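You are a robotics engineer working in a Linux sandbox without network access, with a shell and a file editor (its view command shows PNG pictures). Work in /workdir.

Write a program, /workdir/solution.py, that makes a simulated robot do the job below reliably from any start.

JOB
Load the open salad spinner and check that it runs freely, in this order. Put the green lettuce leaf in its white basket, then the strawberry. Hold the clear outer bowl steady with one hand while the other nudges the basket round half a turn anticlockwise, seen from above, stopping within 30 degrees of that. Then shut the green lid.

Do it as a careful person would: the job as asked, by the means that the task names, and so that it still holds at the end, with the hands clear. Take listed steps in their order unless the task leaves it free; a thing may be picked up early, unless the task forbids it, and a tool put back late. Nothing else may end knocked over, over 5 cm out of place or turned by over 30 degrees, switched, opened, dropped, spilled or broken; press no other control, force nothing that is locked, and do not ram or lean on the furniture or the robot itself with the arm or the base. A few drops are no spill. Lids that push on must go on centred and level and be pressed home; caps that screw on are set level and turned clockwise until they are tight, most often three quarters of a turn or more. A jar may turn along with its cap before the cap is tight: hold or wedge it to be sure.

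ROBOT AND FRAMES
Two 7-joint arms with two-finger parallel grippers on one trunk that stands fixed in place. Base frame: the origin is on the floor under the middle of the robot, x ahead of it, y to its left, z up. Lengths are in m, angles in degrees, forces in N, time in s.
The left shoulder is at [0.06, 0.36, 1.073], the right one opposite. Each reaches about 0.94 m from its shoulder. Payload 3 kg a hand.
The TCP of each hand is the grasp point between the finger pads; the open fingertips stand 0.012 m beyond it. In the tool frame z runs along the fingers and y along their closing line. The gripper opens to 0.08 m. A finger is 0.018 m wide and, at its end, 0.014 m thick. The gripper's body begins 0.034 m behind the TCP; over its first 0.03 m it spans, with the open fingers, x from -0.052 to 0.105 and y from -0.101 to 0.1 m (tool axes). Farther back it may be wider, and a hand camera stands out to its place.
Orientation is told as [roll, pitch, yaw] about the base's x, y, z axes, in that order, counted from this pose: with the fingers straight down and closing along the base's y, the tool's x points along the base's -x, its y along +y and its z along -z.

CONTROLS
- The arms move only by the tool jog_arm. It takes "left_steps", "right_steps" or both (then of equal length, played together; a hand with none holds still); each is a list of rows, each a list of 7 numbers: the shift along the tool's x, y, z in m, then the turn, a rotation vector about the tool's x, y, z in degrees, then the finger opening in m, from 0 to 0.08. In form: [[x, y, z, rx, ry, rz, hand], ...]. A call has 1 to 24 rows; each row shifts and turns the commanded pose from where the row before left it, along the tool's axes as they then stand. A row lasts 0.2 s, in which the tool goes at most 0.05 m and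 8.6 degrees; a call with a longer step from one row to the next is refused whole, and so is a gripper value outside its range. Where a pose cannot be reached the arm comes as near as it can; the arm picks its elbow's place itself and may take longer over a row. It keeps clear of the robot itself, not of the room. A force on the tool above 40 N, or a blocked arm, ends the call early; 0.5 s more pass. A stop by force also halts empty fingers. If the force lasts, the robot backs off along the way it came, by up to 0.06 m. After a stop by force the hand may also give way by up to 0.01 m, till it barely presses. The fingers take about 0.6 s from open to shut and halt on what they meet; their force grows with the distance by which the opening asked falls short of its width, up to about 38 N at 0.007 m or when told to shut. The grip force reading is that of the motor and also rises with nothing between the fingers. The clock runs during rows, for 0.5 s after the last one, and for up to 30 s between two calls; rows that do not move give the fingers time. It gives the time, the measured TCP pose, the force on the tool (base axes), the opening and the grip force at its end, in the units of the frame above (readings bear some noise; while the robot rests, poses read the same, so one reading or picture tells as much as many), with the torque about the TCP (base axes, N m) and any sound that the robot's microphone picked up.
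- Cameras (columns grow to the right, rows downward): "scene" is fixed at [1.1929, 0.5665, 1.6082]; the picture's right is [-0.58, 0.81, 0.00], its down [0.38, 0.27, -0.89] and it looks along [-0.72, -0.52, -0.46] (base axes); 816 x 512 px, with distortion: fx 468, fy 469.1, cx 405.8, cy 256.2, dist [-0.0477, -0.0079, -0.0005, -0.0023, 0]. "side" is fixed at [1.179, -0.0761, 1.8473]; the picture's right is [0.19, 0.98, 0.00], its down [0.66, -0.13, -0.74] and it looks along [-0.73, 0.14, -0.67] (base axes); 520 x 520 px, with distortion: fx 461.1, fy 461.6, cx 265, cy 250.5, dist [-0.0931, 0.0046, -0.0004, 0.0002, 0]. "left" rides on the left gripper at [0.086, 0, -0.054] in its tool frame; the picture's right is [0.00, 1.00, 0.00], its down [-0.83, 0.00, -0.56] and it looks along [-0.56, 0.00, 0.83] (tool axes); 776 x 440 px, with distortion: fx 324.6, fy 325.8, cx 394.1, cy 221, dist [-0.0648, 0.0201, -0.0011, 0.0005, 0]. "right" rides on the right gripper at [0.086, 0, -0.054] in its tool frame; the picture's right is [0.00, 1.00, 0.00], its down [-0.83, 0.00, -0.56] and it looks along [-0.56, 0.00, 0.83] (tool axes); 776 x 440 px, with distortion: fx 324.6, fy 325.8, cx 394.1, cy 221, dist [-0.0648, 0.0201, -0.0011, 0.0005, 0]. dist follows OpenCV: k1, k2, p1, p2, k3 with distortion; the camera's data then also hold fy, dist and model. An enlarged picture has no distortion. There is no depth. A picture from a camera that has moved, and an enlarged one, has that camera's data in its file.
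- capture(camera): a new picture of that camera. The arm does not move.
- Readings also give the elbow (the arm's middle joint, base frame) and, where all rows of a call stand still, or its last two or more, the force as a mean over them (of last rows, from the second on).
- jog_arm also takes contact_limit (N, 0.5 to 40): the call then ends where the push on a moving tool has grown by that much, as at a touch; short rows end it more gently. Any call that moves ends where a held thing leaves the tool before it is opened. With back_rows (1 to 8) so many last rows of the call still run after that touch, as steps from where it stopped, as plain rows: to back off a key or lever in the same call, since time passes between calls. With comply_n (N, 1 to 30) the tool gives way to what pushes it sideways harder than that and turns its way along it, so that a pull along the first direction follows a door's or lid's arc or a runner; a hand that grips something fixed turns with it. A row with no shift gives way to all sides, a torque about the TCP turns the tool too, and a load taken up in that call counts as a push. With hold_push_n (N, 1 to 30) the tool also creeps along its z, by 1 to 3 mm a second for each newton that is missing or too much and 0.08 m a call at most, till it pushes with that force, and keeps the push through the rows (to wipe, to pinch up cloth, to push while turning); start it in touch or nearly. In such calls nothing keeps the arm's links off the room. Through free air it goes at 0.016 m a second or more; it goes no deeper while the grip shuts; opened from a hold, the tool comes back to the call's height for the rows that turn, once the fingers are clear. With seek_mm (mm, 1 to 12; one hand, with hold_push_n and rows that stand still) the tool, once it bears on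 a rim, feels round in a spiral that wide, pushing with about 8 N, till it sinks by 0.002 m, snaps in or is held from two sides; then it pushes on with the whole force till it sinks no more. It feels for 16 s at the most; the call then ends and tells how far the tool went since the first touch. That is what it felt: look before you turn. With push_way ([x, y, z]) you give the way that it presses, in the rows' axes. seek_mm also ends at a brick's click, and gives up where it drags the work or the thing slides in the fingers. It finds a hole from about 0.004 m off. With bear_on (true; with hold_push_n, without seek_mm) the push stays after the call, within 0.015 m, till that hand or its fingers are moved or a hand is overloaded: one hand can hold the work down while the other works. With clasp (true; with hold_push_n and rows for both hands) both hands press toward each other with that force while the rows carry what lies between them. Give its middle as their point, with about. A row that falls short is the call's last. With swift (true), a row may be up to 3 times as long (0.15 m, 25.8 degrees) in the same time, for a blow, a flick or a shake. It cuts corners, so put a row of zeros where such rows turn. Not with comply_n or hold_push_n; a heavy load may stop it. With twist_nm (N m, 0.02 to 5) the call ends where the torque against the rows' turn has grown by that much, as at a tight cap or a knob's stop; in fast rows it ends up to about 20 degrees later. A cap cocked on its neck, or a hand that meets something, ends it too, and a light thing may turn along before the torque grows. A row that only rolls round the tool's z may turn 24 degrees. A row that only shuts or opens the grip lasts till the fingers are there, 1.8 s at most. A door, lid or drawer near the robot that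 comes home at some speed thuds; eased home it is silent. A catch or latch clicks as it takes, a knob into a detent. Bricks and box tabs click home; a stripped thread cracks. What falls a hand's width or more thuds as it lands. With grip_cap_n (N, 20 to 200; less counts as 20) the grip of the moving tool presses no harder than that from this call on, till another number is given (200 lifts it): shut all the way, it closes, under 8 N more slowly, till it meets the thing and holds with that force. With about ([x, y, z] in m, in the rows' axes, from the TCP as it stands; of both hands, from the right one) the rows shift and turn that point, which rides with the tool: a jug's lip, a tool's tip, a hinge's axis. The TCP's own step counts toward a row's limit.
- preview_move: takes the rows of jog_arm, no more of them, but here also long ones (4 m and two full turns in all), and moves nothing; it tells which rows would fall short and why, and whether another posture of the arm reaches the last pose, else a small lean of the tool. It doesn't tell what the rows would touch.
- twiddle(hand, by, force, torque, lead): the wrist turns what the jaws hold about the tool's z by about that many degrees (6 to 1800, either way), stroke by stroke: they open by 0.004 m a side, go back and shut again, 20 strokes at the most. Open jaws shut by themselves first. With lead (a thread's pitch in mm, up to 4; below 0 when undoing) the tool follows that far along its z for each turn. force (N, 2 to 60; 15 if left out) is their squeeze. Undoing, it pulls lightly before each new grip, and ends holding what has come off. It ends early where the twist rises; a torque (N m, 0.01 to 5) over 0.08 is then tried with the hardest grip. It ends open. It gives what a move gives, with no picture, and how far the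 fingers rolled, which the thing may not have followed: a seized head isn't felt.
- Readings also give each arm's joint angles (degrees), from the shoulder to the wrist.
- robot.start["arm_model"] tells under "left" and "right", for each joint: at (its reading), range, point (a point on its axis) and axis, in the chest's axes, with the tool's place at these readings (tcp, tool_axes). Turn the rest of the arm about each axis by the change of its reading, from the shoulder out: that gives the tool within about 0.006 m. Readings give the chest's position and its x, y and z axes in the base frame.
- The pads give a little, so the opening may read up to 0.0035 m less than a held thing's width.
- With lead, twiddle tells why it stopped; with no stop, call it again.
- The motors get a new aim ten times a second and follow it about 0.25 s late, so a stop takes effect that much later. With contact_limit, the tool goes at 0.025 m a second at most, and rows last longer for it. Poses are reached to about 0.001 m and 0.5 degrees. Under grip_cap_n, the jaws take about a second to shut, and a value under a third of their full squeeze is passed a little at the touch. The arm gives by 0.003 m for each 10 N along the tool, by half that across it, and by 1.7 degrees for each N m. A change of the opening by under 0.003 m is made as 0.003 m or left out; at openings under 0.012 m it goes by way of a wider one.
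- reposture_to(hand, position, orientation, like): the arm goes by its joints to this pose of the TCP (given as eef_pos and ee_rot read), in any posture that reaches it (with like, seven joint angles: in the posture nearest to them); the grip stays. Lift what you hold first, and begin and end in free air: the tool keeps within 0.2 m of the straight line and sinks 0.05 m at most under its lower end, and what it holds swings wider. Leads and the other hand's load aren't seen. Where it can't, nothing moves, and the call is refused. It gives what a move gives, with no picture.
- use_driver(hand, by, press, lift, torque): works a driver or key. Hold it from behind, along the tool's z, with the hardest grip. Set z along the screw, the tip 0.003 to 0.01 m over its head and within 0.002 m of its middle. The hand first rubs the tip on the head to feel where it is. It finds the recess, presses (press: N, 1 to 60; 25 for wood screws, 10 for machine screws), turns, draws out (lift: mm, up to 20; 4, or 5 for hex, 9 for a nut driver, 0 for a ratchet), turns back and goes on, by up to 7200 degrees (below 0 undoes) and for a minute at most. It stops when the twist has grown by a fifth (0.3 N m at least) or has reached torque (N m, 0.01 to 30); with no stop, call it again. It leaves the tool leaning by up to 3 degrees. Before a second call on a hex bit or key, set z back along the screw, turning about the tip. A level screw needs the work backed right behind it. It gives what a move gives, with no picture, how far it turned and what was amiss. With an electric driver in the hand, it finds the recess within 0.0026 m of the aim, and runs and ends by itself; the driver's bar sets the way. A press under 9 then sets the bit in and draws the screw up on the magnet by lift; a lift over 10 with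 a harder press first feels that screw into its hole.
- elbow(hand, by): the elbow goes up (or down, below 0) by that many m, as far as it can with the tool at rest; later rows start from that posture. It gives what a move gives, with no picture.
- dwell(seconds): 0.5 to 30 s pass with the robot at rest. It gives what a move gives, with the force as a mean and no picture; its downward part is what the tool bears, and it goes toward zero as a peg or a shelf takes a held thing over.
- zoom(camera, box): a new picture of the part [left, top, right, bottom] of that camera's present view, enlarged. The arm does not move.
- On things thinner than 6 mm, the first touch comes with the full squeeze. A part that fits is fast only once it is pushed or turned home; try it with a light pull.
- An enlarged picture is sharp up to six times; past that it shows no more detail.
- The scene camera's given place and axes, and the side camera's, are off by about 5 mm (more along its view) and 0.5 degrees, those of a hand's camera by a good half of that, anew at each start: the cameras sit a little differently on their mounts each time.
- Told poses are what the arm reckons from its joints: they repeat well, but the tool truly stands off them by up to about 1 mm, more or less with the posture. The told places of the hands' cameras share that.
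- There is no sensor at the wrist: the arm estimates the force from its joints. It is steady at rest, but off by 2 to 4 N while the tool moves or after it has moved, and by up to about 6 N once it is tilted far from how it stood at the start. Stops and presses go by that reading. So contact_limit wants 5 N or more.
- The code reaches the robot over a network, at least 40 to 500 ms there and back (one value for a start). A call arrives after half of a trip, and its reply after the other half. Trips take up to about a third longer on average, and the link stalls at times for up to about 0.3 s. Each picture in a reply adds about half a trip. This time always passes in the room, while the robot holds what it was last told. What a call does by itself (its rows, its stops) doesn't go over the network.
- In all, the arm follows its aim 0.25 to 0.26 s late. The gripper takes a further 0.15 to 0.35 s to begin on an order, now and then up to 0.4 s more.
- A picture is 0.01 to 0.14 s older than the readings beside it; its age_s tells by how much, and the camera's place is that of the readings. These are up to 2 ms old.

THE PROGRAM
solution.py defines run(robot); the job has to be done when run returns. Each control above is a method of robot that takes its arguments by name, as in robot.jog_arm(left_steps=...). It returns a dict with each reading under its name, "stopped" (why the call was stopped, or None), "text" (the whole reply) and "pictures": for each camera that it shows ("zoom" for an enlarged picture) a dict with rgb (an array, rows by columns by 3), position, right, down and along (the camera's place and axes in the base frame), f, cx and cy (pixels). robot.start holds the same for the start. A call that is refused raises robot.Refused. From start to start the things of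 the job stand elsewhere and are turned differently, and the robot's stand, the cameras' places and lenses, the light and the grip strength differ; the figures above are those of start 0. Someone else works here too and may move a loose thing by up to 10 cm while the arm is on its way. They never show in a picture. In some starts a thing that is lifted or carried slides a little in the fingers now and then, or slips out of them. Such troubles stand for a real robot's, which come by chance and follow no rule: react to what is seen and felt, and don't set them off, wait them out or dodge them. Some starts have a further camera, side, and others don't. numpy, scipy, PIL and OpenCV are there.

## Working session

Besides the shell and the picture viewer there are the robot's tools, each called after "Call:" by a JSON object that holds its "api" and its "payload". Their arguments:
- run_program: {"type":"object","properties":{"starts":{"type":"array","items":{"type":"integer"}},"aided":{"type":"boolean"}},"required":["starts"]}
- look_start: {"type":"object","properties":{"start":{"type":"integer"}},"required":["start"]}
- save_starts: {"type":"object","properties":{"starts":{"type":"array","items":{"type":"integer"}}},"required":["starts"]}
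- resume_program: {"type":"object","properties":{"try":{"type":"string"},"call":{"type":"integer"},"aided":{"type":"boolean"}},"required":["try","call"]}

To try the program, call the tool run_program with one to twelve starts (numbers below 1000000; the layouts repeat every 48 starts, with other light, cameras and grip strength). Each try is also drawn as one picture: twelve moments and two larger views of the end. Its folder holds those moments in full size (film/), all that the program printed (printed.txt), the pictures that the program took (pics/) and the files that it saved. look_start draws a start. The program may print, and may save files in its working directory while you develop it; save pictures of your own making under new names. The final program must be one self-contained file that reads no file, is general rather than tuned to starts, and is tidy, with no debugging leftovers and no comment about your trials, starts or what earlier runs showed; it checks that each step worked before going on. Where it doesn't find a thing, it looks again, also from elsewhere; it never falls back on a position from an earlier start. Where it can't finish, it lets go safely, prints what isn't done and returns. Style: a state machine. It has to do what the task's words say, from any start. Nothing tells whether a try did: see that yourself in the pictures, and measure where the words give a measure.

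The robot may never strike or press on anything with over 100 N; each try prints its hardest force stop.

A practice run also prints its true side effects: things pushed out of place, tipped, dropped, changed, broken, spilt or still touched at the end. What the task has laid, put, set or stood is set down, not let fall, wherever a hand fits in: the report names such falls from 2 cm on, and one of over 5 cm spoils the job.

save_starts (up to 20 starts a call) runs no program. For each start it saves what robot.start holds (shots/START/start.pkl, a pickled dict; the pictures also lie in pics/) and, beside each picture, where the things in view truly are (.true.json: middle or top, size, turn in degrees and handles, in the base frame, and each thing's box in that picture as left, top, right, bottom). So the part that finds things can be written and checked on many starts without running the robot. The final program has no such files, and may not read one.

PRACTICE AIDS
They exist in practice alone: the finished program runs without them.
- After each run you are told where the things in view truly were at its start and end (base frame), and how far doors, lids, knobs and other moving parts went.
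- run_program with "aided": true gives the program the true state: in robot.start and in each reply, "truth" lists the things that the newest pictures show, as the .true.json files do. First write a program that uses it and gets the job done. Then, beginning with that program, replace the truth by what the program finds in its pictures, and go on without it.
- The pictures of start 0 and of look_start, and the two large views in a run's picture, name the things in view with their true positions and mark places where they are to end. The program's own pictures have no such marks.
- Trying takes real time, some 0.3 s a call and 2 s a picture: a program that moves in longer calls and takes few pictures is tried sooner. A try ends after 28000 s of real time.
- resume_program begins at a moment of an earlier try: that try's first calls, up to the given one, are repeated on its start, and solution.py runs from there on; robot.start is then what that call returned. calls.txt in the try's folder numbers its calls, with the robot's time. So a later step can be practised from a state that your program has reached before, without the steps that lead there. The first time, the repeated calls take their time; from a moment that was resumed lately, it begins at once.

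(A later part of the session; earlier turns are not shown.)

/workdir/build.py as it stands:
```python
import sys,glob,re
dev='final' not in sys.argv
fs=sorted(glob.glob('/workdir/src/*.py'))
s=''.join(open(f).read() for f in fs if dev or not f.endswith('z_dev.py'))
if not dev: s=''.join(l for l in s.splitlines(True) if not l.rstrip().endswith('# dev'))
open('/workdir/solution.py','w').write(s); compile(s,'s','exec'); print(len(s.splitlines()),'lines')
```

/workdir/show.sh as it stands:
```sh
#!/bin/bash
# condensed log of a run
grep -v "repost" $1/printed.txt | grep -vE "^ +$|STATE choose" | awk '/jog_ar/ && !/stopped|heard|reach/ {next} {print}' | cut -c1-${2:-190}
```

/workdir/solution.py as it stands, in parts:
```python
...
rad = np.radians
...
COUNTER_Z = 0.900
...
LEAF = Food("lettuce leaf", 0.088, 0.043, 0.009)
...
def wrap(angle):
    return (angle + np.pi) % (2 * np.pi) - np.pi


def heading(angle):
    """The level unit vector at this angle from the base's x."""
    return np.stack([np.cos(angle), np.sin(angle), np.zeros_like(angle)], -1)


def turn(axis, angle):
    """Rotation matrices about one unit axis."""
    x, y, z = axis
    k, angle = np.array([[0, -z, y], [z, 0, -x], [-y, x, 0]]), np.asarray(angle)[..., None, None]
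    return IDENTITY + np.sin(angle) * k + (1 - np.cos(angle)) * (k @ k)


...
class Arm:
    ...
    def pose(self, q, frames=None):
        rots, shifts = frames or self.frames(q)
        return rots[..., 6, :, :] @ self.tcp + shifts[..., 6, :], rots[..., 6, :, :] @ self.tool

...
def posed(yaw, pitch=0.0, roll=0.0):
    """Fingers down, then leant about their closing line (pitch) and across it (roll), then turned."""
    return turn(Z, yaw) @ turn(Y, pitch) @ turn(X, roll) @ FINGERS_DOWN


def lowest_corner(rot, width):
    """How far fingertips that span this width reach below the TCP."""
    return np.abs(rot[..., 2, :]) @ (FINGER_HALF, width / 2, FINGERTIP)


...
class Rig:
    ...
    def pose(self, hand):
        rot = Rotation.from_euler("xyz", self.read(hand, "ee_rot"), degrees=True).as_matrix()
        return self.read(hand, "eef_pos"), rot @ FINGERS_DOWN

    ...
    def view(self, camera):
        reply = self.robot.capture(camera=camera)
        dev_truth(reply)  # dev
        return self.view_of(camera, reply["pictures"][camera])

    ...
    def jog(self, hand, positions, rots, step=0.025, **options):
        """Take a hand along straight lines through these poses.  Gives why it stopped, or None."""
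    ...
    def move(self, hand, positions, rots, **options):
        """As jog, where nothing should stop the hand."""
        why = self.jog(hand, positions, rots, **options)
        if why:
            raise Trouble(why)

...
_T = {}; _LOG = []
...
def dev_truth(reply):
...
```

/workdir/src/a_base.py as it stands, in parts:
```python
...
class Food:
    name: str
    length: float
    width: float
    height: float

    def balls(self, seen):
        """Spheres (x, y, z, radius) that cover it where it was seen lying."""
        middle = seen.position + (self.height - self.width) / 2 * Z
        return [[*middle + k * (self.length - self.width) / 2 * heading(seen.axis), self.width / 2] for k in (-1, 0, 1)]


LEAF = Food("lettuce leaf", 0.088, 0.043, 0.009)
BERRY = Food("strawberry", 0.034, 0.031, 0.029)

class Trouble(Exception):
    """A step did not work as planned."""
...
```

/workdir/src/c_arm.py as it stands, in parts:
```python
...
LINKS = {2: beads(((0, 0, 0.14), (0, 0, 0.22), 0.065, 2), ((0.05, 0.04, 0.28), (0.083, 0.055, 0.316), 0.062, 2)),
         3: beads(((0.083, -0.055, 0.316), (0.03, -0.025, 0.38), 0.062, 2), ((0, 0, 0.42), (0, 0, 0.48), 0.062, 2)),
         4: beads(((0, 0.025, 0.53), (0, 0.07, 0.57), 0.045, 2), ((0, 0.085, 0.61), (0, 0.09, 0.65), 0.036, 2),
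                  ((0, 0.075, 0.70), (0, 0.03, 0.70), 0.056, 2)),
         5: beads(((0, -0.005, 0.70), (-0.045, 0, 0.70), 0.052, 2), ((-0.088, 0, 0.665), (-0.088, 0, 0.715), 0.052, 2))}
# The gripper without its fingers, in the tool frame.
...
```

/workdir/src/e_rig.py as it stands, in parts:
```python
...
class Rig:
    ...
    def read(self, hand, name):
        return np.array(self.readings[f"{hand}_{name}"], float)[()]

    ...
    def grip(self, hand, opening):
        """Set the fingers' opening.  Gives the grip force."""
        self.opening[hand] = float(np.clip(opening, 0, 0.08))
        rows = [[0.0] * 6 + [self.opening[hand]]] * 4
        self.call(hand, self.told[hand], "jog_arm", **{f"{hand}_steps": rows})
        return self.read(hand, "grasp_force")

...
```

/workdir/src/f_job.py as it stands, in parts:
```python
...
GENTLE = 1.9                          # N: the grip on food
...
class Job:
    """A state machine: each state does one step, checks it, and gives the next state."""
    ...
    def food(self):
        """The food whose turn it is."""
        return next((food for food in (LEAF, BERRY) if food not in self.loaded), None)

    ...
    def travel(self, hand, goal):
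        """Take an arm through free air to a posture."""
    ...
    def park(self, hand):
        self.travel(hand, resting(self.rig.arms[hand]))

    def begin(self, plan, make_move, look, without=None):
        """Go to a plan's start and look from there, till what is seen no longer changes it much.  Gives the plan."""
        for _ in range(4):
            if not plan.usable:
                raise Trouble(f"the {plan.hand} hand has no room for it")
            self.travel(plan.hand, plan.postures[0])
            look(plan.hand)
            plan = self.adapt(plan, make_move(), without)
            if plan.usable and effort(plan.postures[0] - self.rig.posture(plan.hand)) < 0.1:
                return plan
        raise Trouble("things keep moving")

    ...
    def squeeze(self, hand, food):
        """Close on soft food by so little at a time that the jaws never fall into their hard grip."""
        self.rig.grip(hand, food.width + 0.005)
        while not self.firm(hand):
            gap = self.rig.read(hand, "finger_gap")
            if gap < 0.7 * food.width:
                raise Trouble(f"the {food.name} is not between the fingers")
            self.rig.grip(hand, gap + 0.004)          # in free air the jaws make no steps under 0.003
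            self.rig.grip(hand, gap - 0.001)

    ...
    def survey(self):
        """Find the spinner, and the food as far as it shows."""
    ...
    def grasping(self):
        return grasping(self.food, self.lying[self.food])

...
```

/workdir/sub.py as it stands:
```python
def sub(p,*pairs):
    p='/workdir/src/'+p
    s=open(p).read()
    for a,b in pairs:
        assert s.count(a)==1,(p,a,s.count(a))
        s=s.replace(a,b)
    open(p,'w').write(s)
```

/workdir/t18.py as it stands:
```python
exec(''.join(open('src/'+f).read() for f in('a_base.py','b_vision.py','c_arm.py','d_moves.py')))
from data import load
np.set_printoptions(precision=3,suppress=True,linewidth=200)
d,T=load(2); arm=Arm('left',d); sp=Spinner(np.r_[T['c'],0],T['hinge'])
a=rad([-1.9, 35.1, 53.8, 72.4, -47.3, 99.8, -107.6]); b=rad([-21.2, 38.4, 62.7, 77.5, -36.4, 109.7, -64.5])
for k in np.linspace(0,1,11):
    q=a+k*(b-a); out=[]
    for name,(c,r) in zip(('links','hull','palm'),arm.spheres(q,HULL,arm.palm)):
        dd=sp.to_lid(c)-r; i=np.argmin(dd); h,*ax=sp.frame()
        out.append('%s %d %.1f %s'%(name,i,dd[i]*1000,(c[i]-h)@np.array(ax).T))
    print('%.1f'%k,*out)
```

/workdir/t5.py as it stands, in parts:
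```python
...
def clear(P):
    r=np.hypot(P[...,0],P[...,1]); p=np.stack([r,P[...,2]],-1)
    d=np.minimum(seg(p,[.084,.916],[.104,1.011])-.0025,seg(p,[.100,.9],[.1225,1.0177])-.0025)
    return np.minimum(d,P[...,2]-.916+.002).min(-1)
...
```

View /workdir/tmp/a.png

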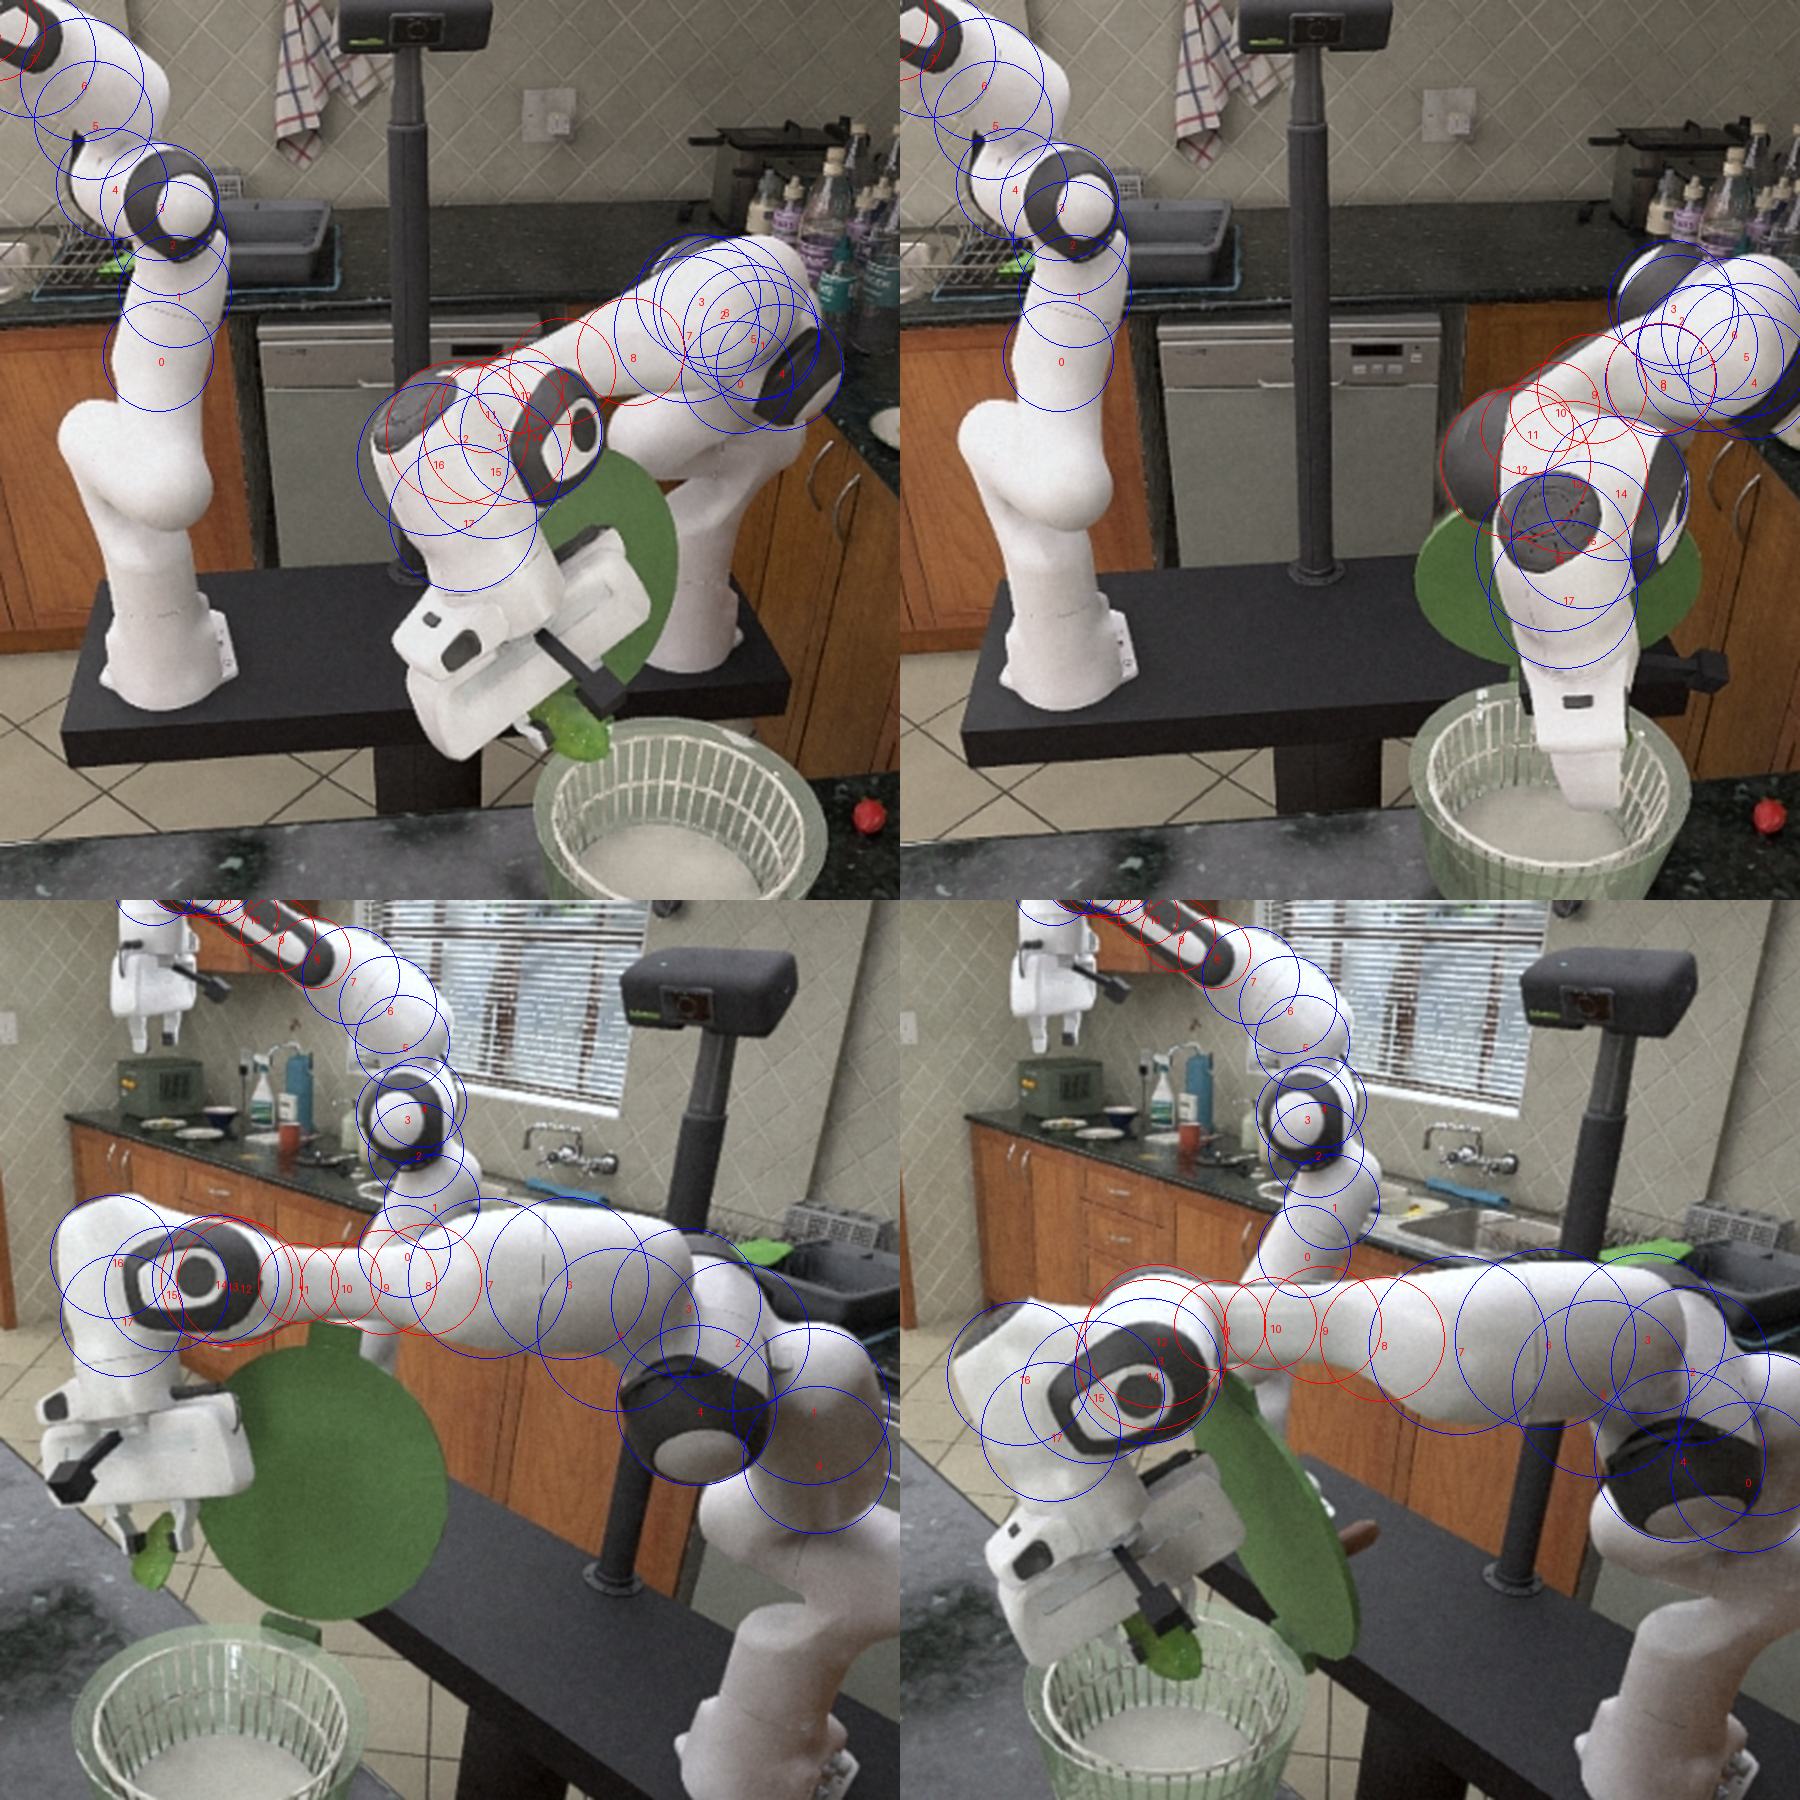

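```bash
cd /workdir && export OMP_NUM_THREADS=1 OPENBLAS_NUM_THREADS=1 && python - <<'EOF'
from sub import sub
sub('c_arm.py',
 ("((0, 0, 0.42), (0, 0, 0.48), 0.062, 2))","((0, 0, 0.385), (0, 0, 0.48), 0.062, 3))"),
 ("((-0.088, 0, 0.665), (-0.088, 0, 0.715), 0.052, 2))}","((-0.088, 0, 0.665), (-0.088, 0, 0.715), 0.054, 2))}"))
sub('a_base.py',
 ("    height: float\n\n    def balls","    height: float\n    narrowest: float                  # the least opening at which the pads can hold it\n\n    def balls"),
 ('0.088, 0.043, 0.009)','0.088, 0.043, 0.009, 0.040)'),('0.034, 0.031, 0.029)','0.034, 0.031, 0.029, 0.026)'))
sub('f_job.py',
 ("""            if gap < 0.7 * food.width:
                raise Trouble(f"the {food.name} is not between the fingers")
""","""            if gap - 0.001 < food.narrowest:
                raise Trouble(f"the {food.name} does not lie well between the fingers")
"""),
 ("""        for _ in range(4):
            gap, force = self.rig.read(hand, "finger_gap"), self.rig.read(hand, "grasp_force")
            if force > GENTLE or (force < 0.35 and gap < self.rig.opening[hand] + 0.0001):
                break
            self.rig.grip(hand, gap - 0.0006)
""","""        for _ in range(5):
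            gap = self.rig.read(hand, "finger_gap")
            if self.rig.read(hand, "grasp_force") > GENTLE:
                break
            self.rig.grip(hand, gap - 0.0006)
            if self.rig.read(hand, "finger_gap") > gap - 0.00025:
                break                                 # jaws that touch nothing leave so small a step out
"""))
EOF
python t18.py | cut -c1-60 | head -4; ./show.sh runs/013_start1 | cut -c1-170 | head -70
```

```text
0.0 links 10 -5.1 [0.322 0.033 0.011] hull 5 46.8 [ 0.214 -0
0.1 links 12 -7.3 [ 0.306 -0.042  0.002] hull 5 52.4 [ 0.206
0.2 links 12 -12.6 [ 0.303 -0.037 -0.008] hull 5 59.2 [ 0.19
0.3 links 12 -13.5 [ 0.301 -0.031 -0.018] hull 0 63.8 [ 0.16
        truth leaf ([0.637, -0.223, 0.904], -78.0, 0) | strawberry ([0.541, 0.183, 0.914], -139.0, 0) | spinner ([0.714, 0.12, 0.964], -90.0, 0) | basket 0.0 | lid 105.0
STATE survey 0.0
    spinner score 2.74
    spinner [0.7043 0.1157] 0.8 ERR [-1.7 -4.3] 0.8
    food lettuce leaf [ 0.6391 -0.224 ] 9 w 3.84 eyes 4 ERR [ 2.1 -1. ] -3
    food strawberry [0.5386 0.183 ] 0 w 4.44 eyes 4 ERR [-2.4 -0. ] 0
STATE pick 0.0
    plan grasping right cost 0.44 fault 0.0000 [-0.023 -0.161  0.    -0.001 -0.001 -0.002  0.   ] [ 29.   4. -16. 124.   0.  43.   6.]
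    plan placing right cost 1.27 fault 0.0006 [-2.981  0.138 -0.386  0.006  0.     0.956] [  43.   44.  -13.   55.   28.   67. -164.]
    food lettuce leaf [ 0.6429 -0.2219] 12 w 0.88 eyes 1 ERR [5.9 1.1] -0
    plan grasping right cost 0.29 fault 0.0000 [-0.023 -0.161  0.    -0.001 -0.001 -0.002  0.   ] [ 30.   4. -17. 123.   1.  43.   2.]
    food lettuce leaf [ 0.6439 -0.2216] 11 w 0.79 eyes 1 ERR [6.9 1.4] -1
STATE place 89.0
        truth leaf ([0.699, 0.156, 1.091], 104.0, 28)
    ring score 0.33
    spinner [0.7042 0.1205] 0.8 ERR [-1.8  0.5] 0.8
    plan placing right cost 0.90 fault 0.0006 [-2.981  0.138 -0.386  0.006  0.     0.956] [  40.   45.   -8.   54.   24.   66. -162.]
        truth leaf ([0.699, 0.161, 0.948], 104.0, 28)
STATE inspect 110.8
    plan looking right cost 0.55 fault 0.0000 [ 0.666  0.104 -2.423  0.42 ] [  42.   33.  -11.   56.   10.   64. -188.]
        truth leaf ([0.701, 0.163, 0.92], 97.0, 0)
    ring score 0.84
    spinner [0.7031 0.1207] 0.8 ERR [-2.9  0.7] 0.8
    lid score 0.34
    spinner [0.7031 0.1207] 0.0 ERR [-2.9  0.7] 0.0
    contents ['1.11', '0.00'] turned 0 true 0.0
STATE pick 113.0
    plan grasping left cost 0.62 fault 0.0000 [-0.362 -0.18   0.004  0.     0.    -0.001  0.005] [ -9. -13.  29. 141.   9.  40.  -7.]
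    plan placing left cost 1.40 fault 0.0006 [-2.315  0.093  0.286  0.003 -0.003  0.959] [   1.   21.   23.   97.  -10.   46. -106.]
    food strawberry [0.5408 0.1825] 0 w 0.96 eyes 1 ERR [-0.2 -0.5] 0
    plan grasping left cost 0.31 fault 0.0000 [-0.362 -0.18   0.004  0.     0.    -0.001  0.005] [-11. -12.  31. 141.  10.  40.  -7.]
        truth strawberry ([0.569, 0.129, 0.914], -137.0, 0)
    food strawberry [0.5673 0.1288] 0 w 0.33 eyes 1 ERR [-1.7 -0.2] 0
pick: the strawberry has been moved
STATE recover 135.4
STATE survey 140.4
    spinner score 1.12
    spinner [0.7035 0.1175] 3.2 ERR [-2.5 -2.5] 3.2
    food strawberry [0.5685 0.1281] 0 w 3.10 eyes 3 ERR [-0.5 -0.9] 0
STATE pick 140.4
    plan grasping left cost 1.98 fault 0.0005 [-0.098 -0.597  0.105  0.     0.012  0.009  0.021] [  7.  -9.  19. 148. -56.  17.  73.]
    plan placing left cost 1.44 fault 0.0004 [-1.69   0.122  0.297 -0.003 -0.003  0.959] [  7.  22.  18.  93. -23.  52. -64.]
    food strawberry [0.5698 0.1272] 0 w 0.94 eyes 1 ERR [ 0.8 -1.8] 0
    plan grasping left cost 2.56 fault 0.0007 [-0.074 -0.621  0.209  0.     0.005  0.005  0.019] [ 22.  -7.   9. 144. -60.  30.  81.]
    food strawberry [0.5695 0.128 ] 0 w 0.98 eyes 1 ERR [ 0.5 -1. ] 0
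    plan grasping left cost 2.47 fault 0.0007 [-0.074 -0.621  0.209  0.     0.005  0.005  0.019] [ 23.  -7.   8. 144. -60.  30.  81.]
    food strawberry [0.5715 0.128 ] 0 w 0.91 eyes 1 ERR [ 2.5 -1. ] 0
STATE place 201.9
        truth strawberry ([0.735, 0.121, 1.065], 140.0, 43)
    ring score 0.40
    spinner [0.7046 0.12  ] 3.2 ERR [-1.4 -0. ] 3.2
    plan placing left cost 1.13 fault 0.0004 [-1.69   0.122  0.297 -0.003 -0.003  0.959] [  5.  23.  19.  93. -23.  53. -63.]
       215.7 left jog_ar at [0.7304 0.1198 0.9611] off [-0.1  0.3  1.7] F [ 0.3  2.  -0.2] gap 0.0307/0.0316 3.2 N stopped in row 8 (left hand): the force on the tool cha
        truth leaf ([0.701, 0.163, 0.92], 98.0, 0) | strawberry ([0.737, 0.124, 0.954], 140.0, 43) | spinner ([0.713, 0.12, 0.964], -90.0, 0) | basket 0.1
STATE inspect 221.6
    plan looking left cost 0.53 fault 0.0000 [ 0.834  0.082 -2.35   0.28 ] [  8.  19.  24.  94. -40.  66. -88.]
        truth strawberry ([0.738, 0.118, 0.933], 146.0, 58)
    ring score 0.68
    spinner [0.7041 0.1205] 3.2 ERR [-1.9  0.5] 3.2
    lid score 0.11
    spinner [0.7041 0.1205] -0.9 ERR [-1.9  0.5] -0.9
    contents ['1.11', '0.84'] turned 0 true 0.1
STATE hold 223.6
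    plan nudging right cost 0.68 fault 0.0000 [-1.718  3.184  0.022  0.033] [ 11.  33.  31.  74. -18.  75. -27.]
    plan holding left cost 0.30 fault 0.0000 [ 1.774  0.592 -0.02 ] [  -4.   10.   12.  103.   10.   64. -163.]
    plan nudging left cost 0.30 fault 0.0000 [ 1.935 -3.314  0.007 -0.014] [ -0.  17.  15.  94.  -4.  68. -79.]
    plan holding right cost 0.58 fault 0.0000 [-1.526  0.264 -0.075] [ 6. 39. 30. 65. -8. 72. 17.]
    ring score 0.53
    spinner [0.7056 0.1184] -0.9 ERR [-0.4 -1.6] -0.9
    plan holding right cost 0.13 fault 0.0000 [-1.526  0.264 -0.075] [ 7. 39. 29. 65. -8. 73. 17.]
```

```bash
cd /workdir && grep -E "jog_ar" runs/013_start0/printed.txt | cut -c1-130 | sed -n 1,48p; echo; grep -E "jog_ar" runs/013_start1/printed.txt | cut -c1-150 | sed -n 1,62p
```

```text
         9.4 right jog_ar at [ 0.4009 -0.0863  1.4   ] off [0.  0.  0.1] F [-0.3 -1.   0.2] gap 0.0711/0.0710 0.1 N 
        17.8 right jog_ar at [ 0.6522 -0.1895  0.9478] off [-0.  -0.   0.2] F [-0.9 -2.4 -0.6] gap 0.0711/0.0710 0.0 N 
        20.1 right jog_ar at [ 0.6586 -0.204   0.9167] off [-0.3 -0.5  0.4] F [-2.5 -1.1  1.2] gap 0.0711/0.0710 0.0 N 
        22.0 right jog_ar at [ 0.6586 -0.2038  0.9165] off [-0.3 -0.3  0.2] F [-2.1 -1.5  0. ] gap 0.0481/0.0480 0.0 N 
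        23.5 right jog_ar at [ 0.6586 -0.2038  0.9165] off [-0.3 -0.3  0.2] F [-2.1 -1.5 -0.1] gap 0.0481/0.0475 0.0 N 
        25.0 right jog_ar at [ 0.6586 -0.2038  0.9165] off [-0.3 -0.3  0.2] F [-2.1 -1.5 -0.2] gap 0.0481/0.0475 0.0 N 
        26.4 right jog_ar at [ 0.6586 -0.2038  0.9165] off [-0.3 -0.3  0.2] F [-2.1 -1.5 -0.1] gap 0.0481/0.0475 0.0 N 
        27.9 right jog_ar at [ 0.6586 -0.2038  0.9165] off [-0.3 -0.3  0.2] F [-2.1 -1.6 -0.1] gap 0.0481/0.0475 0.0 N 
        29.6 right jog_ar at [ 0.6586 -0.2038  0.9165] off [-0.3 -0.3  0.2] F [-2.  -1.5 -0.1] gap 0.0521/0.0521 0.0 N 
        31.5 right jog_ar at [ 0.6586 -0.2038  0.9165] off [-0.3 -0.3  0.2] F [-2.2 -1.5  0. ] gap 0.0469/0.0471 0.1 N 
        33.0 right jog_ar at [ 0.6586 -0.2038  0.9165] off [-0.3 -0.3  0.2] F [-2.1 -1.6 -0.1] gap 0.0509/0.0509 0.0 N 
        34.7 right jog_ar at [ 0.6586 -0.2038  0.9165] off [-0.3 -0.3  0.2] F [-2.  -1.3 -0.2] gap 0.0460/0.0459 0.1 N 
        36.1 right jog_ar at [ 0.6586 -0.2038  0.9165] off [-0.3 -0.3  0.2] F [-2.  -1.4 -0.1] gap 0.0460/0.0454 0.1 N 
        37.6 right jog_ar at [ 0.6586 -0.2038  0.9165] off [-0.3 -0.3  0.2] F [-2.1 -1.5 -0.2] gap 0.0460/0.0454 0.0 N 
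        39.1 right jog_ar at [ 0.6586 -0.2038  0.9165] off [-0.3 -0.3  0.2] F [-2.  -1.5 -0.1] gap 0.0460/0.0454 0.0 N 
        40.6 right jog_ar at [ 0.6586 -0.2038  0.9165] off [-0.3 -0.3  0.2] F [-2.2 -1.5 -0.2] gap 0.0460/0.0454 0.0 N 
        42.3 right jog_ar at [ 0.6586 -0.2038  0.9165] off [-0.3 -0.3  0.2] F [-2.1 -1.6  0. ] gap 0.0500/0.0500 0.0 N 
        44.1 right jog_ar at [ 0.6586 -0.2038  0.9165] off [-0.3 -0.3  0.2] F [-2.1 -1.5 -0.1] gap 0.0450/0.0450 0.0 N 
        46.0 right jog_ar at [ 0.6586 -0.2038  0.9165] off [-0.3 -0.3  0.2] F [-2.1 -1.5 -0.1] gap 0.0490/0.0490 0.1 N 
        47.7 right jog_ar at [ 0.6586 -0.2038  0.9165] off [-0.3 -0.3  0.2] F [-2.3 -1.7 -0.2] gap 0.0441/0.0440 0.1 N 
        49.2 right jog_ar at [ 0.6586 -0.2038  0.9165] off [-0.3 -0.3  0.2] F [-2.1 -1.6 -0.1] gap 0.0441/0.0435 0.1 N 
        50.7 right jog_ar at [ 0.6586 -0.2038  0.9165] off [-0.3 -0.3  0.2] F [-2.3 -1.4  0.1] gap 0.0441/0.0435 0.1 N 
        52.1 right jog_ar at [ 0.6586 -0.2038  0.9165] off [-0.3 -0.3  0.2] F [-2.2 -1.6 -0.1] gap 0.0441/0.0435 0.1 N 
        53.6 right jog_ar at [ 0.6586 -0.2038  0.9165] off [-0.3 -0.3  0.2] F [-2.1 -1.6 -0.1] gap 0.0441/0.0435 0.0 N 
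        55.5 right jog_ar at [ 0.6586 -0.2038  0.9165] off [-0.3 -0.3  0.2] F [-2.1 -1.6 -0.1] gap 0.0481/0.0481 0.1 N 
        57.2 right jog_ar at [ 0.6586 -0.2038  0.9165] off [-0.3 -0.3  0.2] F [-2.2 -1.5 -0.1] gap 0.0431/0.0431 0.5 N 
        59.1 right jog_ar at [ 0.6586 -0.2038  0.9165] off [-0.3 -0.3  0.2] F [-2.1 -1.6 -0.1] gap 0.0428/0.0425 1.9 N 
        60.5 right jog_ar at [ 0.6586 -0.2038  0.9165] off [-0.3 -0.3  0.2] F [-2.2 -1.6  0. ] gap 0.0428/0.0422 1.6 N 
        62.0 right jog_ar at [ 0.6586 -0.2038  0.9165] off [-0.3 -0.3  0.2] F [-2.2 -1.5  0. ] gap 0.0428/0.0422 2.2 N 
        64.7 right jog_ar at [ 0.6386 -0.1635  1.0123] off [-0.6 -0.1  0.2] F [-1.1 -1.3 -1.2] gap 0.0428/0.0422 1.6 N 
        79.0 right jog_ar at [0.6155 0.2115 0.9644] off [-0.1 -0.1 -0.2] F [ 0.3 -0.3 -0.8] gap 0.0428/0.0422 1.8 N 
        81.2 right jog_ar at [0.6156 0.2115 0.9648] off [ 0.  -0.1  0.2] F [ 0.3 -0.3 -0.9] gap 0.0547/0.0548 0.0 N 
        84.2 right jog_ar at [0.6155 0.2122 1.0988] off [-0.   0.5 -0.2] F [-0.2 -0.9 -0.8] gap 0.0547/0.0548 0.1 N 
        96.8 left jog_ar at [0.2377 0.6141 1.4671] off [ 0.1 -0.  -0. ] F [ 1.1  1.5 -0.9] gap 0.0591/0.0590 0.0 N 
       105.9 left jog_ar at [0.6311 0.3961 0.9571] off [0.4 0.1 0.6] F [-0.3  0.7  0.1] gap 0.0591/0.0590 0.0 N 
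       108.3 left jog_ar at [0.6307 0.3963 0.9193] off [ 0.2  0.6 -0.2] F [-0.3  0.6  1.6] gap 0.0591/0.0590 0.1 N 
       110.2 left jog_ar at [0.6307 0.3963 0.9194] off [ 0.2  0.6 -0.1] F [-0.4  0.6  1.5] gap 0.0359/0.0360 0.1 N 
       111.7 left jog_ar at [0.6307 0.3963 0.9194] off [ 0.2  0.6 -0.1] F [-0.3  0.6  1.5] gap 0.0401/0.0399 0.1 N 
       113.6 left jog_ar at [0.6307 0.3963 0.9194] off [ 0.2  0.6 -0.1] F [-0.3  0.6  1.5] gap 0.0350/0.0349 0.0 N 
       115.0 left jog_ar at [0.6307 0.3963 0.9194] off [ 0.2  0.6 -0.1] F [-0.4  0.7  1.5] gap 0.0350/0.0344 0.1 N 
       116.5 left jog_ar at [0.6307 0.3963 0.9194] off [ 0.2  0.6 -0.1] F [-0.4  0.7  1.5] gap 0.0350/0.0344 0.0 N 
       118.0 left jog_ar at [0.6307 0.3963 0.9194] off [ 0.2  0.6 -0.1] F [-0.4  0.8  1.6] gap 0.0350/0.0344 0.1 N 
       119.5 left jog_ar at [0.6307 0.3963 0.9194] off [ 0.2  0.6 -0.1] F [-0.4  0.7  1.5] gap 0.0350/0.0344 0.1 N 
       121.2 left jog_ar at [0.6307 0.3963 0.9194] off [ 0.2  0.6 -0.1] F [-0.4  0.7  1.5] gap 0.0390/0.0390 0.1 N 
       123.1 left jog_ar at [0.6307 0.3964 0.9194] off [ 0.2  0.7 -0.1] F [-0.3  0.7  1.5] gap 0.0340/0.0340 0.0 N 
       124.5 left jog_ar at [0.6307 0.3964 0.9194] off [ 0.2  0.7 -0.1] F [-0.4  0.7  1.5] gap 0.0380/0.0380 0.0 N 
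       126.4 left jog_ar at [0.6307 0.3964 0.9194] off [ 0.2  0.7 -0.1] F [-0.4  0.7  1.5] gap 0.0331/0.0330 0.1 N 
       128.3 left jog_ar at [0.6307 0.3964 0.9194] off [ 0.2  0.7 -0.1] F [-0.4  0.7  1.5] gap 0.0370/0.0371 0.0 N 

        11.1 right jog_ar at [ 0.385  -0.1421  1.4241] off [0.  0.1 0. ] F [ 0.2  0.3 -0.4] gap 0.0711/0.0710 0.1 N 
        20.0 right jog_ar at [ 0.6351 -0.2235  0.9491] off [-0.3 -0.2 -0.2] F [ 0.3 -0.4  0.6] gap 0.0711/0.0710 0.1 N 
        23.1 right jog_ar at [ 0.6405 -0.2222  0.9151] off [-0.5  0.1  0.3] F [ 1.   0.  -0.6] gap 0.0711/0.0710 0.1 N 
        25.3 right jog_ar at [ 0.6405 -0.2221  0.9151] off [-0.5  0.2  0.3] F [ 1.1  0.  -0.3] gap 0.0481/0.0480 0.1 N 
        27.1 right jog_ar at [ 0.6405 -0.2221  0.9151] off [-0.5  0.2  0.3] F [ 1.1 -0.1 -0.6] gap 0.0481/0.0475 0.1 N 
        28.9 right jog_ar at [ 0.6405 -0.2221  0.9151] off [-0.5  0.2  0.3] F [ 1.1 -0.2 -0.5] gap 0.0481/0.0475 0.2 N 
        30.7 right jog_ar at [ 0.6405 -0.2221  0.9151] off [-0.5  0.2  0.3] F [ 1.2 -0.2 -0.5] gap 0.0481/0.0475 0.0 N 
        32.6 right jog_ar at [ 0.6405 -0.2221  0.9151] off [-0.5  0.2  0.3] F [ 1.1 -0.1 -0.5] gap 0.0481/0.0475 0.0 N 
        34.8 right jog_ar at [ 0.6405 -0.222   0.9151] off [-0.5  0.3  0.3] F [ 1.  -0.1 -0.4] gap 0.0519/0.0521 0.0 N 
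        37.0 right jog_ar at [ 0.6405 -0.2221  0.9151] off [-0.5  0.2  0.3] F [ 1.1 -0.1 -0.5] gap 0.0470/0.0471 0.0 N 
        38.9 right jog_ar at [ 0.6405 -0.222   0.9151] off [-0.5  0.3  0.3] F [ 1.1  0.  -0.5] gap 0.0510/0.0510 0.1 N 
        41.1 right jog_ar at [ 0.6405 -0.2221  0.9151] off [-0.5  0.2  0.3] F [ 1.1 -0.1 -0.5] gap 0.0461/0.0460 0.1 N 
        42.9 right jog_ar at [ 0.6405 -0.222   0.9151] off [-0.5  0.3  0.3] F [ 1.1 -0.1 -0.5] gap 0.0461/0.0455 0.2 N 
        44.6 right jog_ar at [ 0.6405 -0.2221  0.9151] off [-0.5  0.2  0.3] F [ 1.1 -0.2 -0.5] gap 0.0461/0.0455 0.1 N 
        46.4 right jog_ar at [ 0.6405 -0.2221  0.9151] off [-0.5  0.2  0.3] F [ 1.1 -0.1 -0.5] gap 0.0461/0.0455 0.0 N 
        48.1 right jog_ar at [ 0.6405 -0.2221  0.9151] off [-0.5  0.2  0.3] F [ 1.1 -0.1 -0.5] gap 0.0461/0.0455 0.0 N 
        50.3 right jog_ar at [ 0.6405 -0.2221  0.9151] off [-0.5  0.2  0.3] F [ 1.   0.  -0.5] gap 0.0499/0.0501 0.0 N 
        52.5 right jog_ar at [ 0.6405 -0.222   0.9151] off [-0.5  0.3  0.3] F [ 1.  -0.1 -0.4] gap 0.0449/0.0451 0.1 N 
        54.3 right jog_ar at [ 0.6405 -0.2221  0.9151] off [-0.5  0.2  0.3] F [ 1.1  0.1 -0.5] gap 0.0490/0.0489 0.1 N 
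        56.3 right jog_ar at [ 0.6405 -0.2221  0.9151] off [-0.5  0.2  0.3] F [ 1.   0.1 -0.5] gap 0.0441/0.0439 0.1 N 
        58.2 right jog_ar at [ 0.6405 -0.2221  0.9151] off [-0.5  0.2  0.3] F [ 1.1  0.1 -0.6] gap 0.0441/0.0435 0.1 N 
        59.9 right jog_ar at [ 0.6405 -0.2221  0.9151] off [-0.5  0.2  0.3] F [ 1.   0.  -0.5] gap 0.0441/0.0435 0.0 N 
        61.7 right jog_ar at [ 0.6405 -0.2221  0.9151] off [-0.5  0.2  0.3] F [ 1.1 -0.1 -0.5] gap 0.0441/0.0435 0.0 N 
        63.5 right jog_ar at [ 0.6405 -0.2221  0.9151] off [-0.5  0.2  0.3] F [ 1.1  0.1 -0.6] gap 0.0441/0.0435 0.1 N 
        65.5 right jog_ar at [ 0.6405 -0.2221  0.9151] off [-0.5  0.2  0.3] F [ 0.9  0.  -0.5] gap 0.0481/0.0481 0.1 N 
        67.5 right jog_ar at [ 0.6405 -0.2221  0.9151] off [-0.5  0.2  0.3] F [ 1.1  0.  -0.5] gap 0.0435/0.0431 0.8 N 
        69.2 right jog_ar at [ 0.6405 -0.2221  0.9151] off [-0.5  0.2  0.3] F [ 0.9  0.  -0.5] gap 0.0435/0.0429 1.3 N 
        71.0 right jog_ar at [ 0.6405 -0.2221  0.9151] off [-0.5  0.2  0.3] F [ 1.   0.1 -0.4] gap 0.0435/0.0429 0.9 N 
        72.9 right jog_ar at [ 0.6405 -0.2221  0.9151] off [-0.5  0.2  0.3] F [ 1.   0.1 -0.5] gap 0.0435/0.0429 0.7 N 
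        74.7 right jog_ar at [ 0.6405 -0.2221  0.9151] off [-0.5  0.2  0.3] F [ 1.1  0.  -0.4] gap 0.0435/0.0429 0.7 N 
        76.7 right jog_ar at [ 0.6405 -0.2221  0.9151] off [-0.5  0.2  0.3] F [ 1.1  0.  -0.5] gap 0.0473/0.0475 0.2 N 
        78.6 right jog_ar at [ 0.6405 -0.2221  0.915 ] off [-0.5  0.2  0.2] F [ 1.1  0.1 -0.5] gap 0.0429/0.0425 1.3 N 
        80.4 right jog_ar at [ 0.6405 -0.2221  0.9151] off [-0.5  0.2  0.3] F [ 1.   0.  -0.5] gap 0.0429/0.0423 1.2 N 
        82.2 right jog_ar at [ 0.6405 -0.2221  0.9151] off [-0.5  0.2  0.3] F [ 1.1  0.  -0.7] gap 0.0429/0.0423 1.4 N 
        84.1 right jog_ar at [ 0.6405 -0.2221  0.9151] off [-0.5  0.2  0.3] F [ 1.   0.1 -0.5] gap 0.0429/0.0423 1.3 N 
        85.9 right jog_ar at [ 0.6405 -0.2221  0.9151] off [-0.5  0.2  0.3] F [ 1.  -0.1 -0.5] gap 0.0429/0.0423 1.1 N 
        89.0 right jog_ar at [ 0.6244 -0.2272  1.0234] off [-0.3  0.3 -0.1] F [-0.8  0.4 -1. ] gap 0.0429/0.0423 1.5 N 
       104.4 right jog_ar at [0.6931 0.1562 0.9564] off [0.3 0.1 0.3] F [ 1.2 -0.6 -1.2] gap 0.0429/0.0423 1.3 N 
       107.2 right jog_ar at [0.6931 0.1563 0.9561] off [0.3 0.2 0. ] F [ 0.9  0.  -1.2] gap 0.0551/0.0549 0.0 N 
       110.8 right jog_ar at [0.6928 0.1555 1.099 ] off [ 0.  -0.6  0. ] F [ 2.4 -0.1  0.2] gap 0.0551/0.0549 0.0 N 
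       126.5 left jog_ar at [0.2377 0.6136 1.4671] off [-0.  -0.2 -0.1] F [0.4 1.5 0.3] gap 0.0589/0.0590 0.1 N 
       135.4 left jog_ar at [0.5342 0.1845 0.9563] off [ 0.2 -0.4 -0.1] F [0.  1.2 0.5] gap 0.0589/0.0590 0.0 N 
       138.3 left jog_ar at [0.5341 0.1845 0.9563] off [ 0.1 -0.4 -0.1] F [0.1 1.5 0.2] gap 0.0711/0.0709 0.1 N 
       140.4 left jog_ar at [0.5209 0.1884 1.0252] off [-0.5  0.1 -0.3] F [ 2.   1.7 -0.1] gap 0.0711/0.0709 0.0 N 
       149.9 left jog_ar at [0.5209 0.1883 1.0252] off [-0.5 -0.  -0.3] F [1.8 1.4 0.1] gap 0.0589/0.0590 0.1 N 
       161.1 left jog_ar at [0.546  0.1214 0.9611] off [-0.2 -0.1  0.4] F [-0.7 -0.3  0.4] gap 0.0589/0.0590 0.1 N 
       164.4 left jog_ar at [0.5668 0.1273 0.9235] off [ 0.2  0.1 -0.2] F [-1.4 -0.3  1.3] gap 0.0589/0.0590 0.1 N 
       166.6 left jog_ar at [0.5667 0.1273 0.9234] off [ 0.1  0.1 -0.3] F [-1.4 -0.4  1.6] gap 0.0360/0.0360 0.0 N 
       168.5 left jog_ar at [0.5667 0.1273 0.9234] off [ 0.1  0.1 -0.3] F [-1.7 -0.3  1.4] gap 0.0400/0.0400 0.0 N 
       170.7 left jog_ar at [0.5667 0.1273 0.9234] off [ 0.1  0.1 -0.3] F [-1.5 -0.3  1.6] gap 0.0351/0.0350 0.0 N 
       172.4 left jog_ar at [0.5667 0.1273 0.9234] off [ 0.1  0.1 -0.3] F [-1.4 -0.3  1.2] gap 0.0351/0.0345 0.1 N 
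       174.2 left jog_ar at [0.5667 0.1273 0.9234] off [ 0.1  0.1 -0.3] F [-1.5 -0.4  1.4] gap 0.0351/0.0345 0.0 N 
       176.0 left jog_ar at [0.5667 0.1273 0.9234] off [ 0.1  0.1 -0.3] F [-1.3 -0.4  1.3] gap 0.0351/0.0345 0.1 N 
       177.7 left jog_ar at [0.5667 0.1273 0.9234] off [ 0.1  0.1 -0.3] F [-1.6 -0.4  1.4] gap 0.0351/0.0345 0.0 N 
       179.9 left jog_ar at [0.5667 0.1273 0.9234] off [ 0.1  0.1 -0.3] F [-1.6 -0.2  1.6] gap 0.0389/0.0391 0.1 N 
       181.8 left jog_ar at [0.5667 0.1273 0.9234] off [ 0.1  0.1 -0.3] F [-1.6 -0.6  1.4] gap 0.0339/0.0341 0.2 N 
       183.6 left jog_ar at [0.5667 0.1273 0.9234] off [ 0.1  0.1 -0.3] F [-1.6 -0.6  1.4] gap 0.0380/0.0379 0.0 N 
       185.6 left jog_ar at [0.5667 0.1273 0.9234] off [ 0.1  0.1 -0.3] F [-1.4 -0.4  1.6] gap 0.0331/0.0329 0.1 N 
       187.4 left jog_ar at [0.5667 0.1273 0.9234] off [ 0.1  0.1 -0.3] F [-1.6 -0.5  1.5] gap 0.0331/0.0325 0.1 N 
       189.2 left jog_ar at [0.5667 0.1273 0.9234] off [ 0.1  0.1 -0.3] F [-1.5 -0.2  1.8] gap 0.0331/0.0325 0.0 N 
       190.9 left jog_ar at [0.5667 0.1273 0.9234] off [ 0.1  0.1 -0.3] F [-1.5 -0.4  1.5] gap 0.0331/0.0325 0.0 N 
       192.7 left jog_ar at [0.5667 0.1273 0.9234] off [ 0.1  0.1 -0.3] F [-1.7 -0.5  1.6] gap 0.0331/0.0325 0.1 N 
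```

```bash
cd /workdir && export OMP_NUM_THREADS=1 OPENBLAS_NUM_THREADS=1 && python - <<'EOF'
from sub import sub
sub('f_job.py',
 ("""            self.rig.grip(hand, gap - 0.0006)
            if self.rig.read(hand, "finger_gap") > gap - 0.00025:
""","""            force = self.rig.grip(hand, np.clip(self.rig.opening[hand], gap - 0.0004, gap) - 0.0006)
            if force < 0.35 and self.rig.read(hand, "finger_gap") > gap - 0.00025:
"""))
EOF
cat > exp.py <<'EOF'

def run(robot):
    job = Job(robot); rig = job.rig; dev_truth(robot.start); job.survey()
    hand = 'right'
    globals()['dev_call'] = lambda *a: None
    plan = job.plan(hand, job.grasping(), without=LEAF)
    job.park('left'); rig.grip(hand, 0.071); job.travel(hand, plan.postures[0])
    trace = []
    grip = rig.grip
    def traced(h, o):
        f = grip(h, o); trace.append('%.1f/%.1f:%.1f%s' % (o * 1000, rig.read(h, 'finger_gap') * 1000, f, '!' if rig.readings['stopped'] else '')); return f
    rig.grip = traced
    for pitch, tip, shift, askew in EXPERIMENTS:
        rig.view(hand); t = _T[LEAF.name]; axis = rad(t['yaw'] + 90); axis = plan.numbers[0] + job.lying[LEAF].axis + wrap(2 * (axis - job.lying[LEAF].axis)) / 2
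        rot = posed(axis + rad(askew), rad(pitch))
        p = np.array(t['centre']) + shift / 1000 * heading(axis); p[2] = COUNTER_Z + tip / 1000 + lowest_corner(rot, 0.1)
        rig.move(hand, [p + 0.04 * Z], [rot]); rig.jog(hand, [p], [rot], contact_limit=6)
        trace.clear()
        try:
            job.squeeze(hand, LEAF); ok = 'held'
        except Trouble as e:
            ok = 'ABORT'
        if ok == 'held':
            rig.jog(hand, [p + 0.05 * Z, p + 0.05 * Z + 0.04 * X, p + 0.05 * Z], [rot, rot @ turn(X, 0.3), rot]); f = rig.read(hand, 'grasp_force'); rig.view(hand)
            t2 = _T[LEAF.name]; ok += ' %.1f N, leaf %s tilt %s' % (f, (np.array(t2['centre']) - rig.pose(hand)[0]) @ rot * 1000, t2['tilt'])
            rig.jog(hand, [p + 0.001 * Z], [rot])
        print('EXP', pitch, tip, shift, askew, ok, ' '.join(x for x in trace if float(x.split(':')[1].rstrip('!')) > 0.25 or '!' in x), '| last', trace[-1])
        grip(hand, 0.071); rig.move(hand, [p + 0.06 * Z], [rot])
EOF
python build.py && cat exp.py >> solution.py && cat >> solution.py <<'EOF'
EXPERIMENTS = [(0, 2, 0, 0), (0, 1, 0, 0), (0, 3, 0, 0), (0, 1, 8, 0), (0, 1, -8, 0), (0, 1, 0, 10), (0, 1, 14, 0), (0, 1, -14, 0),
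   (15, 1, 0, 0), (-15, 1, 0, 0), (25, 1, 0, 0), (-25, 1, 0, 0), (-35, 1, 0, 0), (-35, 0.3, 0, 0), (-25, 2, 0, 0), (-35, 2, 0, 0), (-25, 3, 0, 0)]
EOF
```

```text
1452 lines
```

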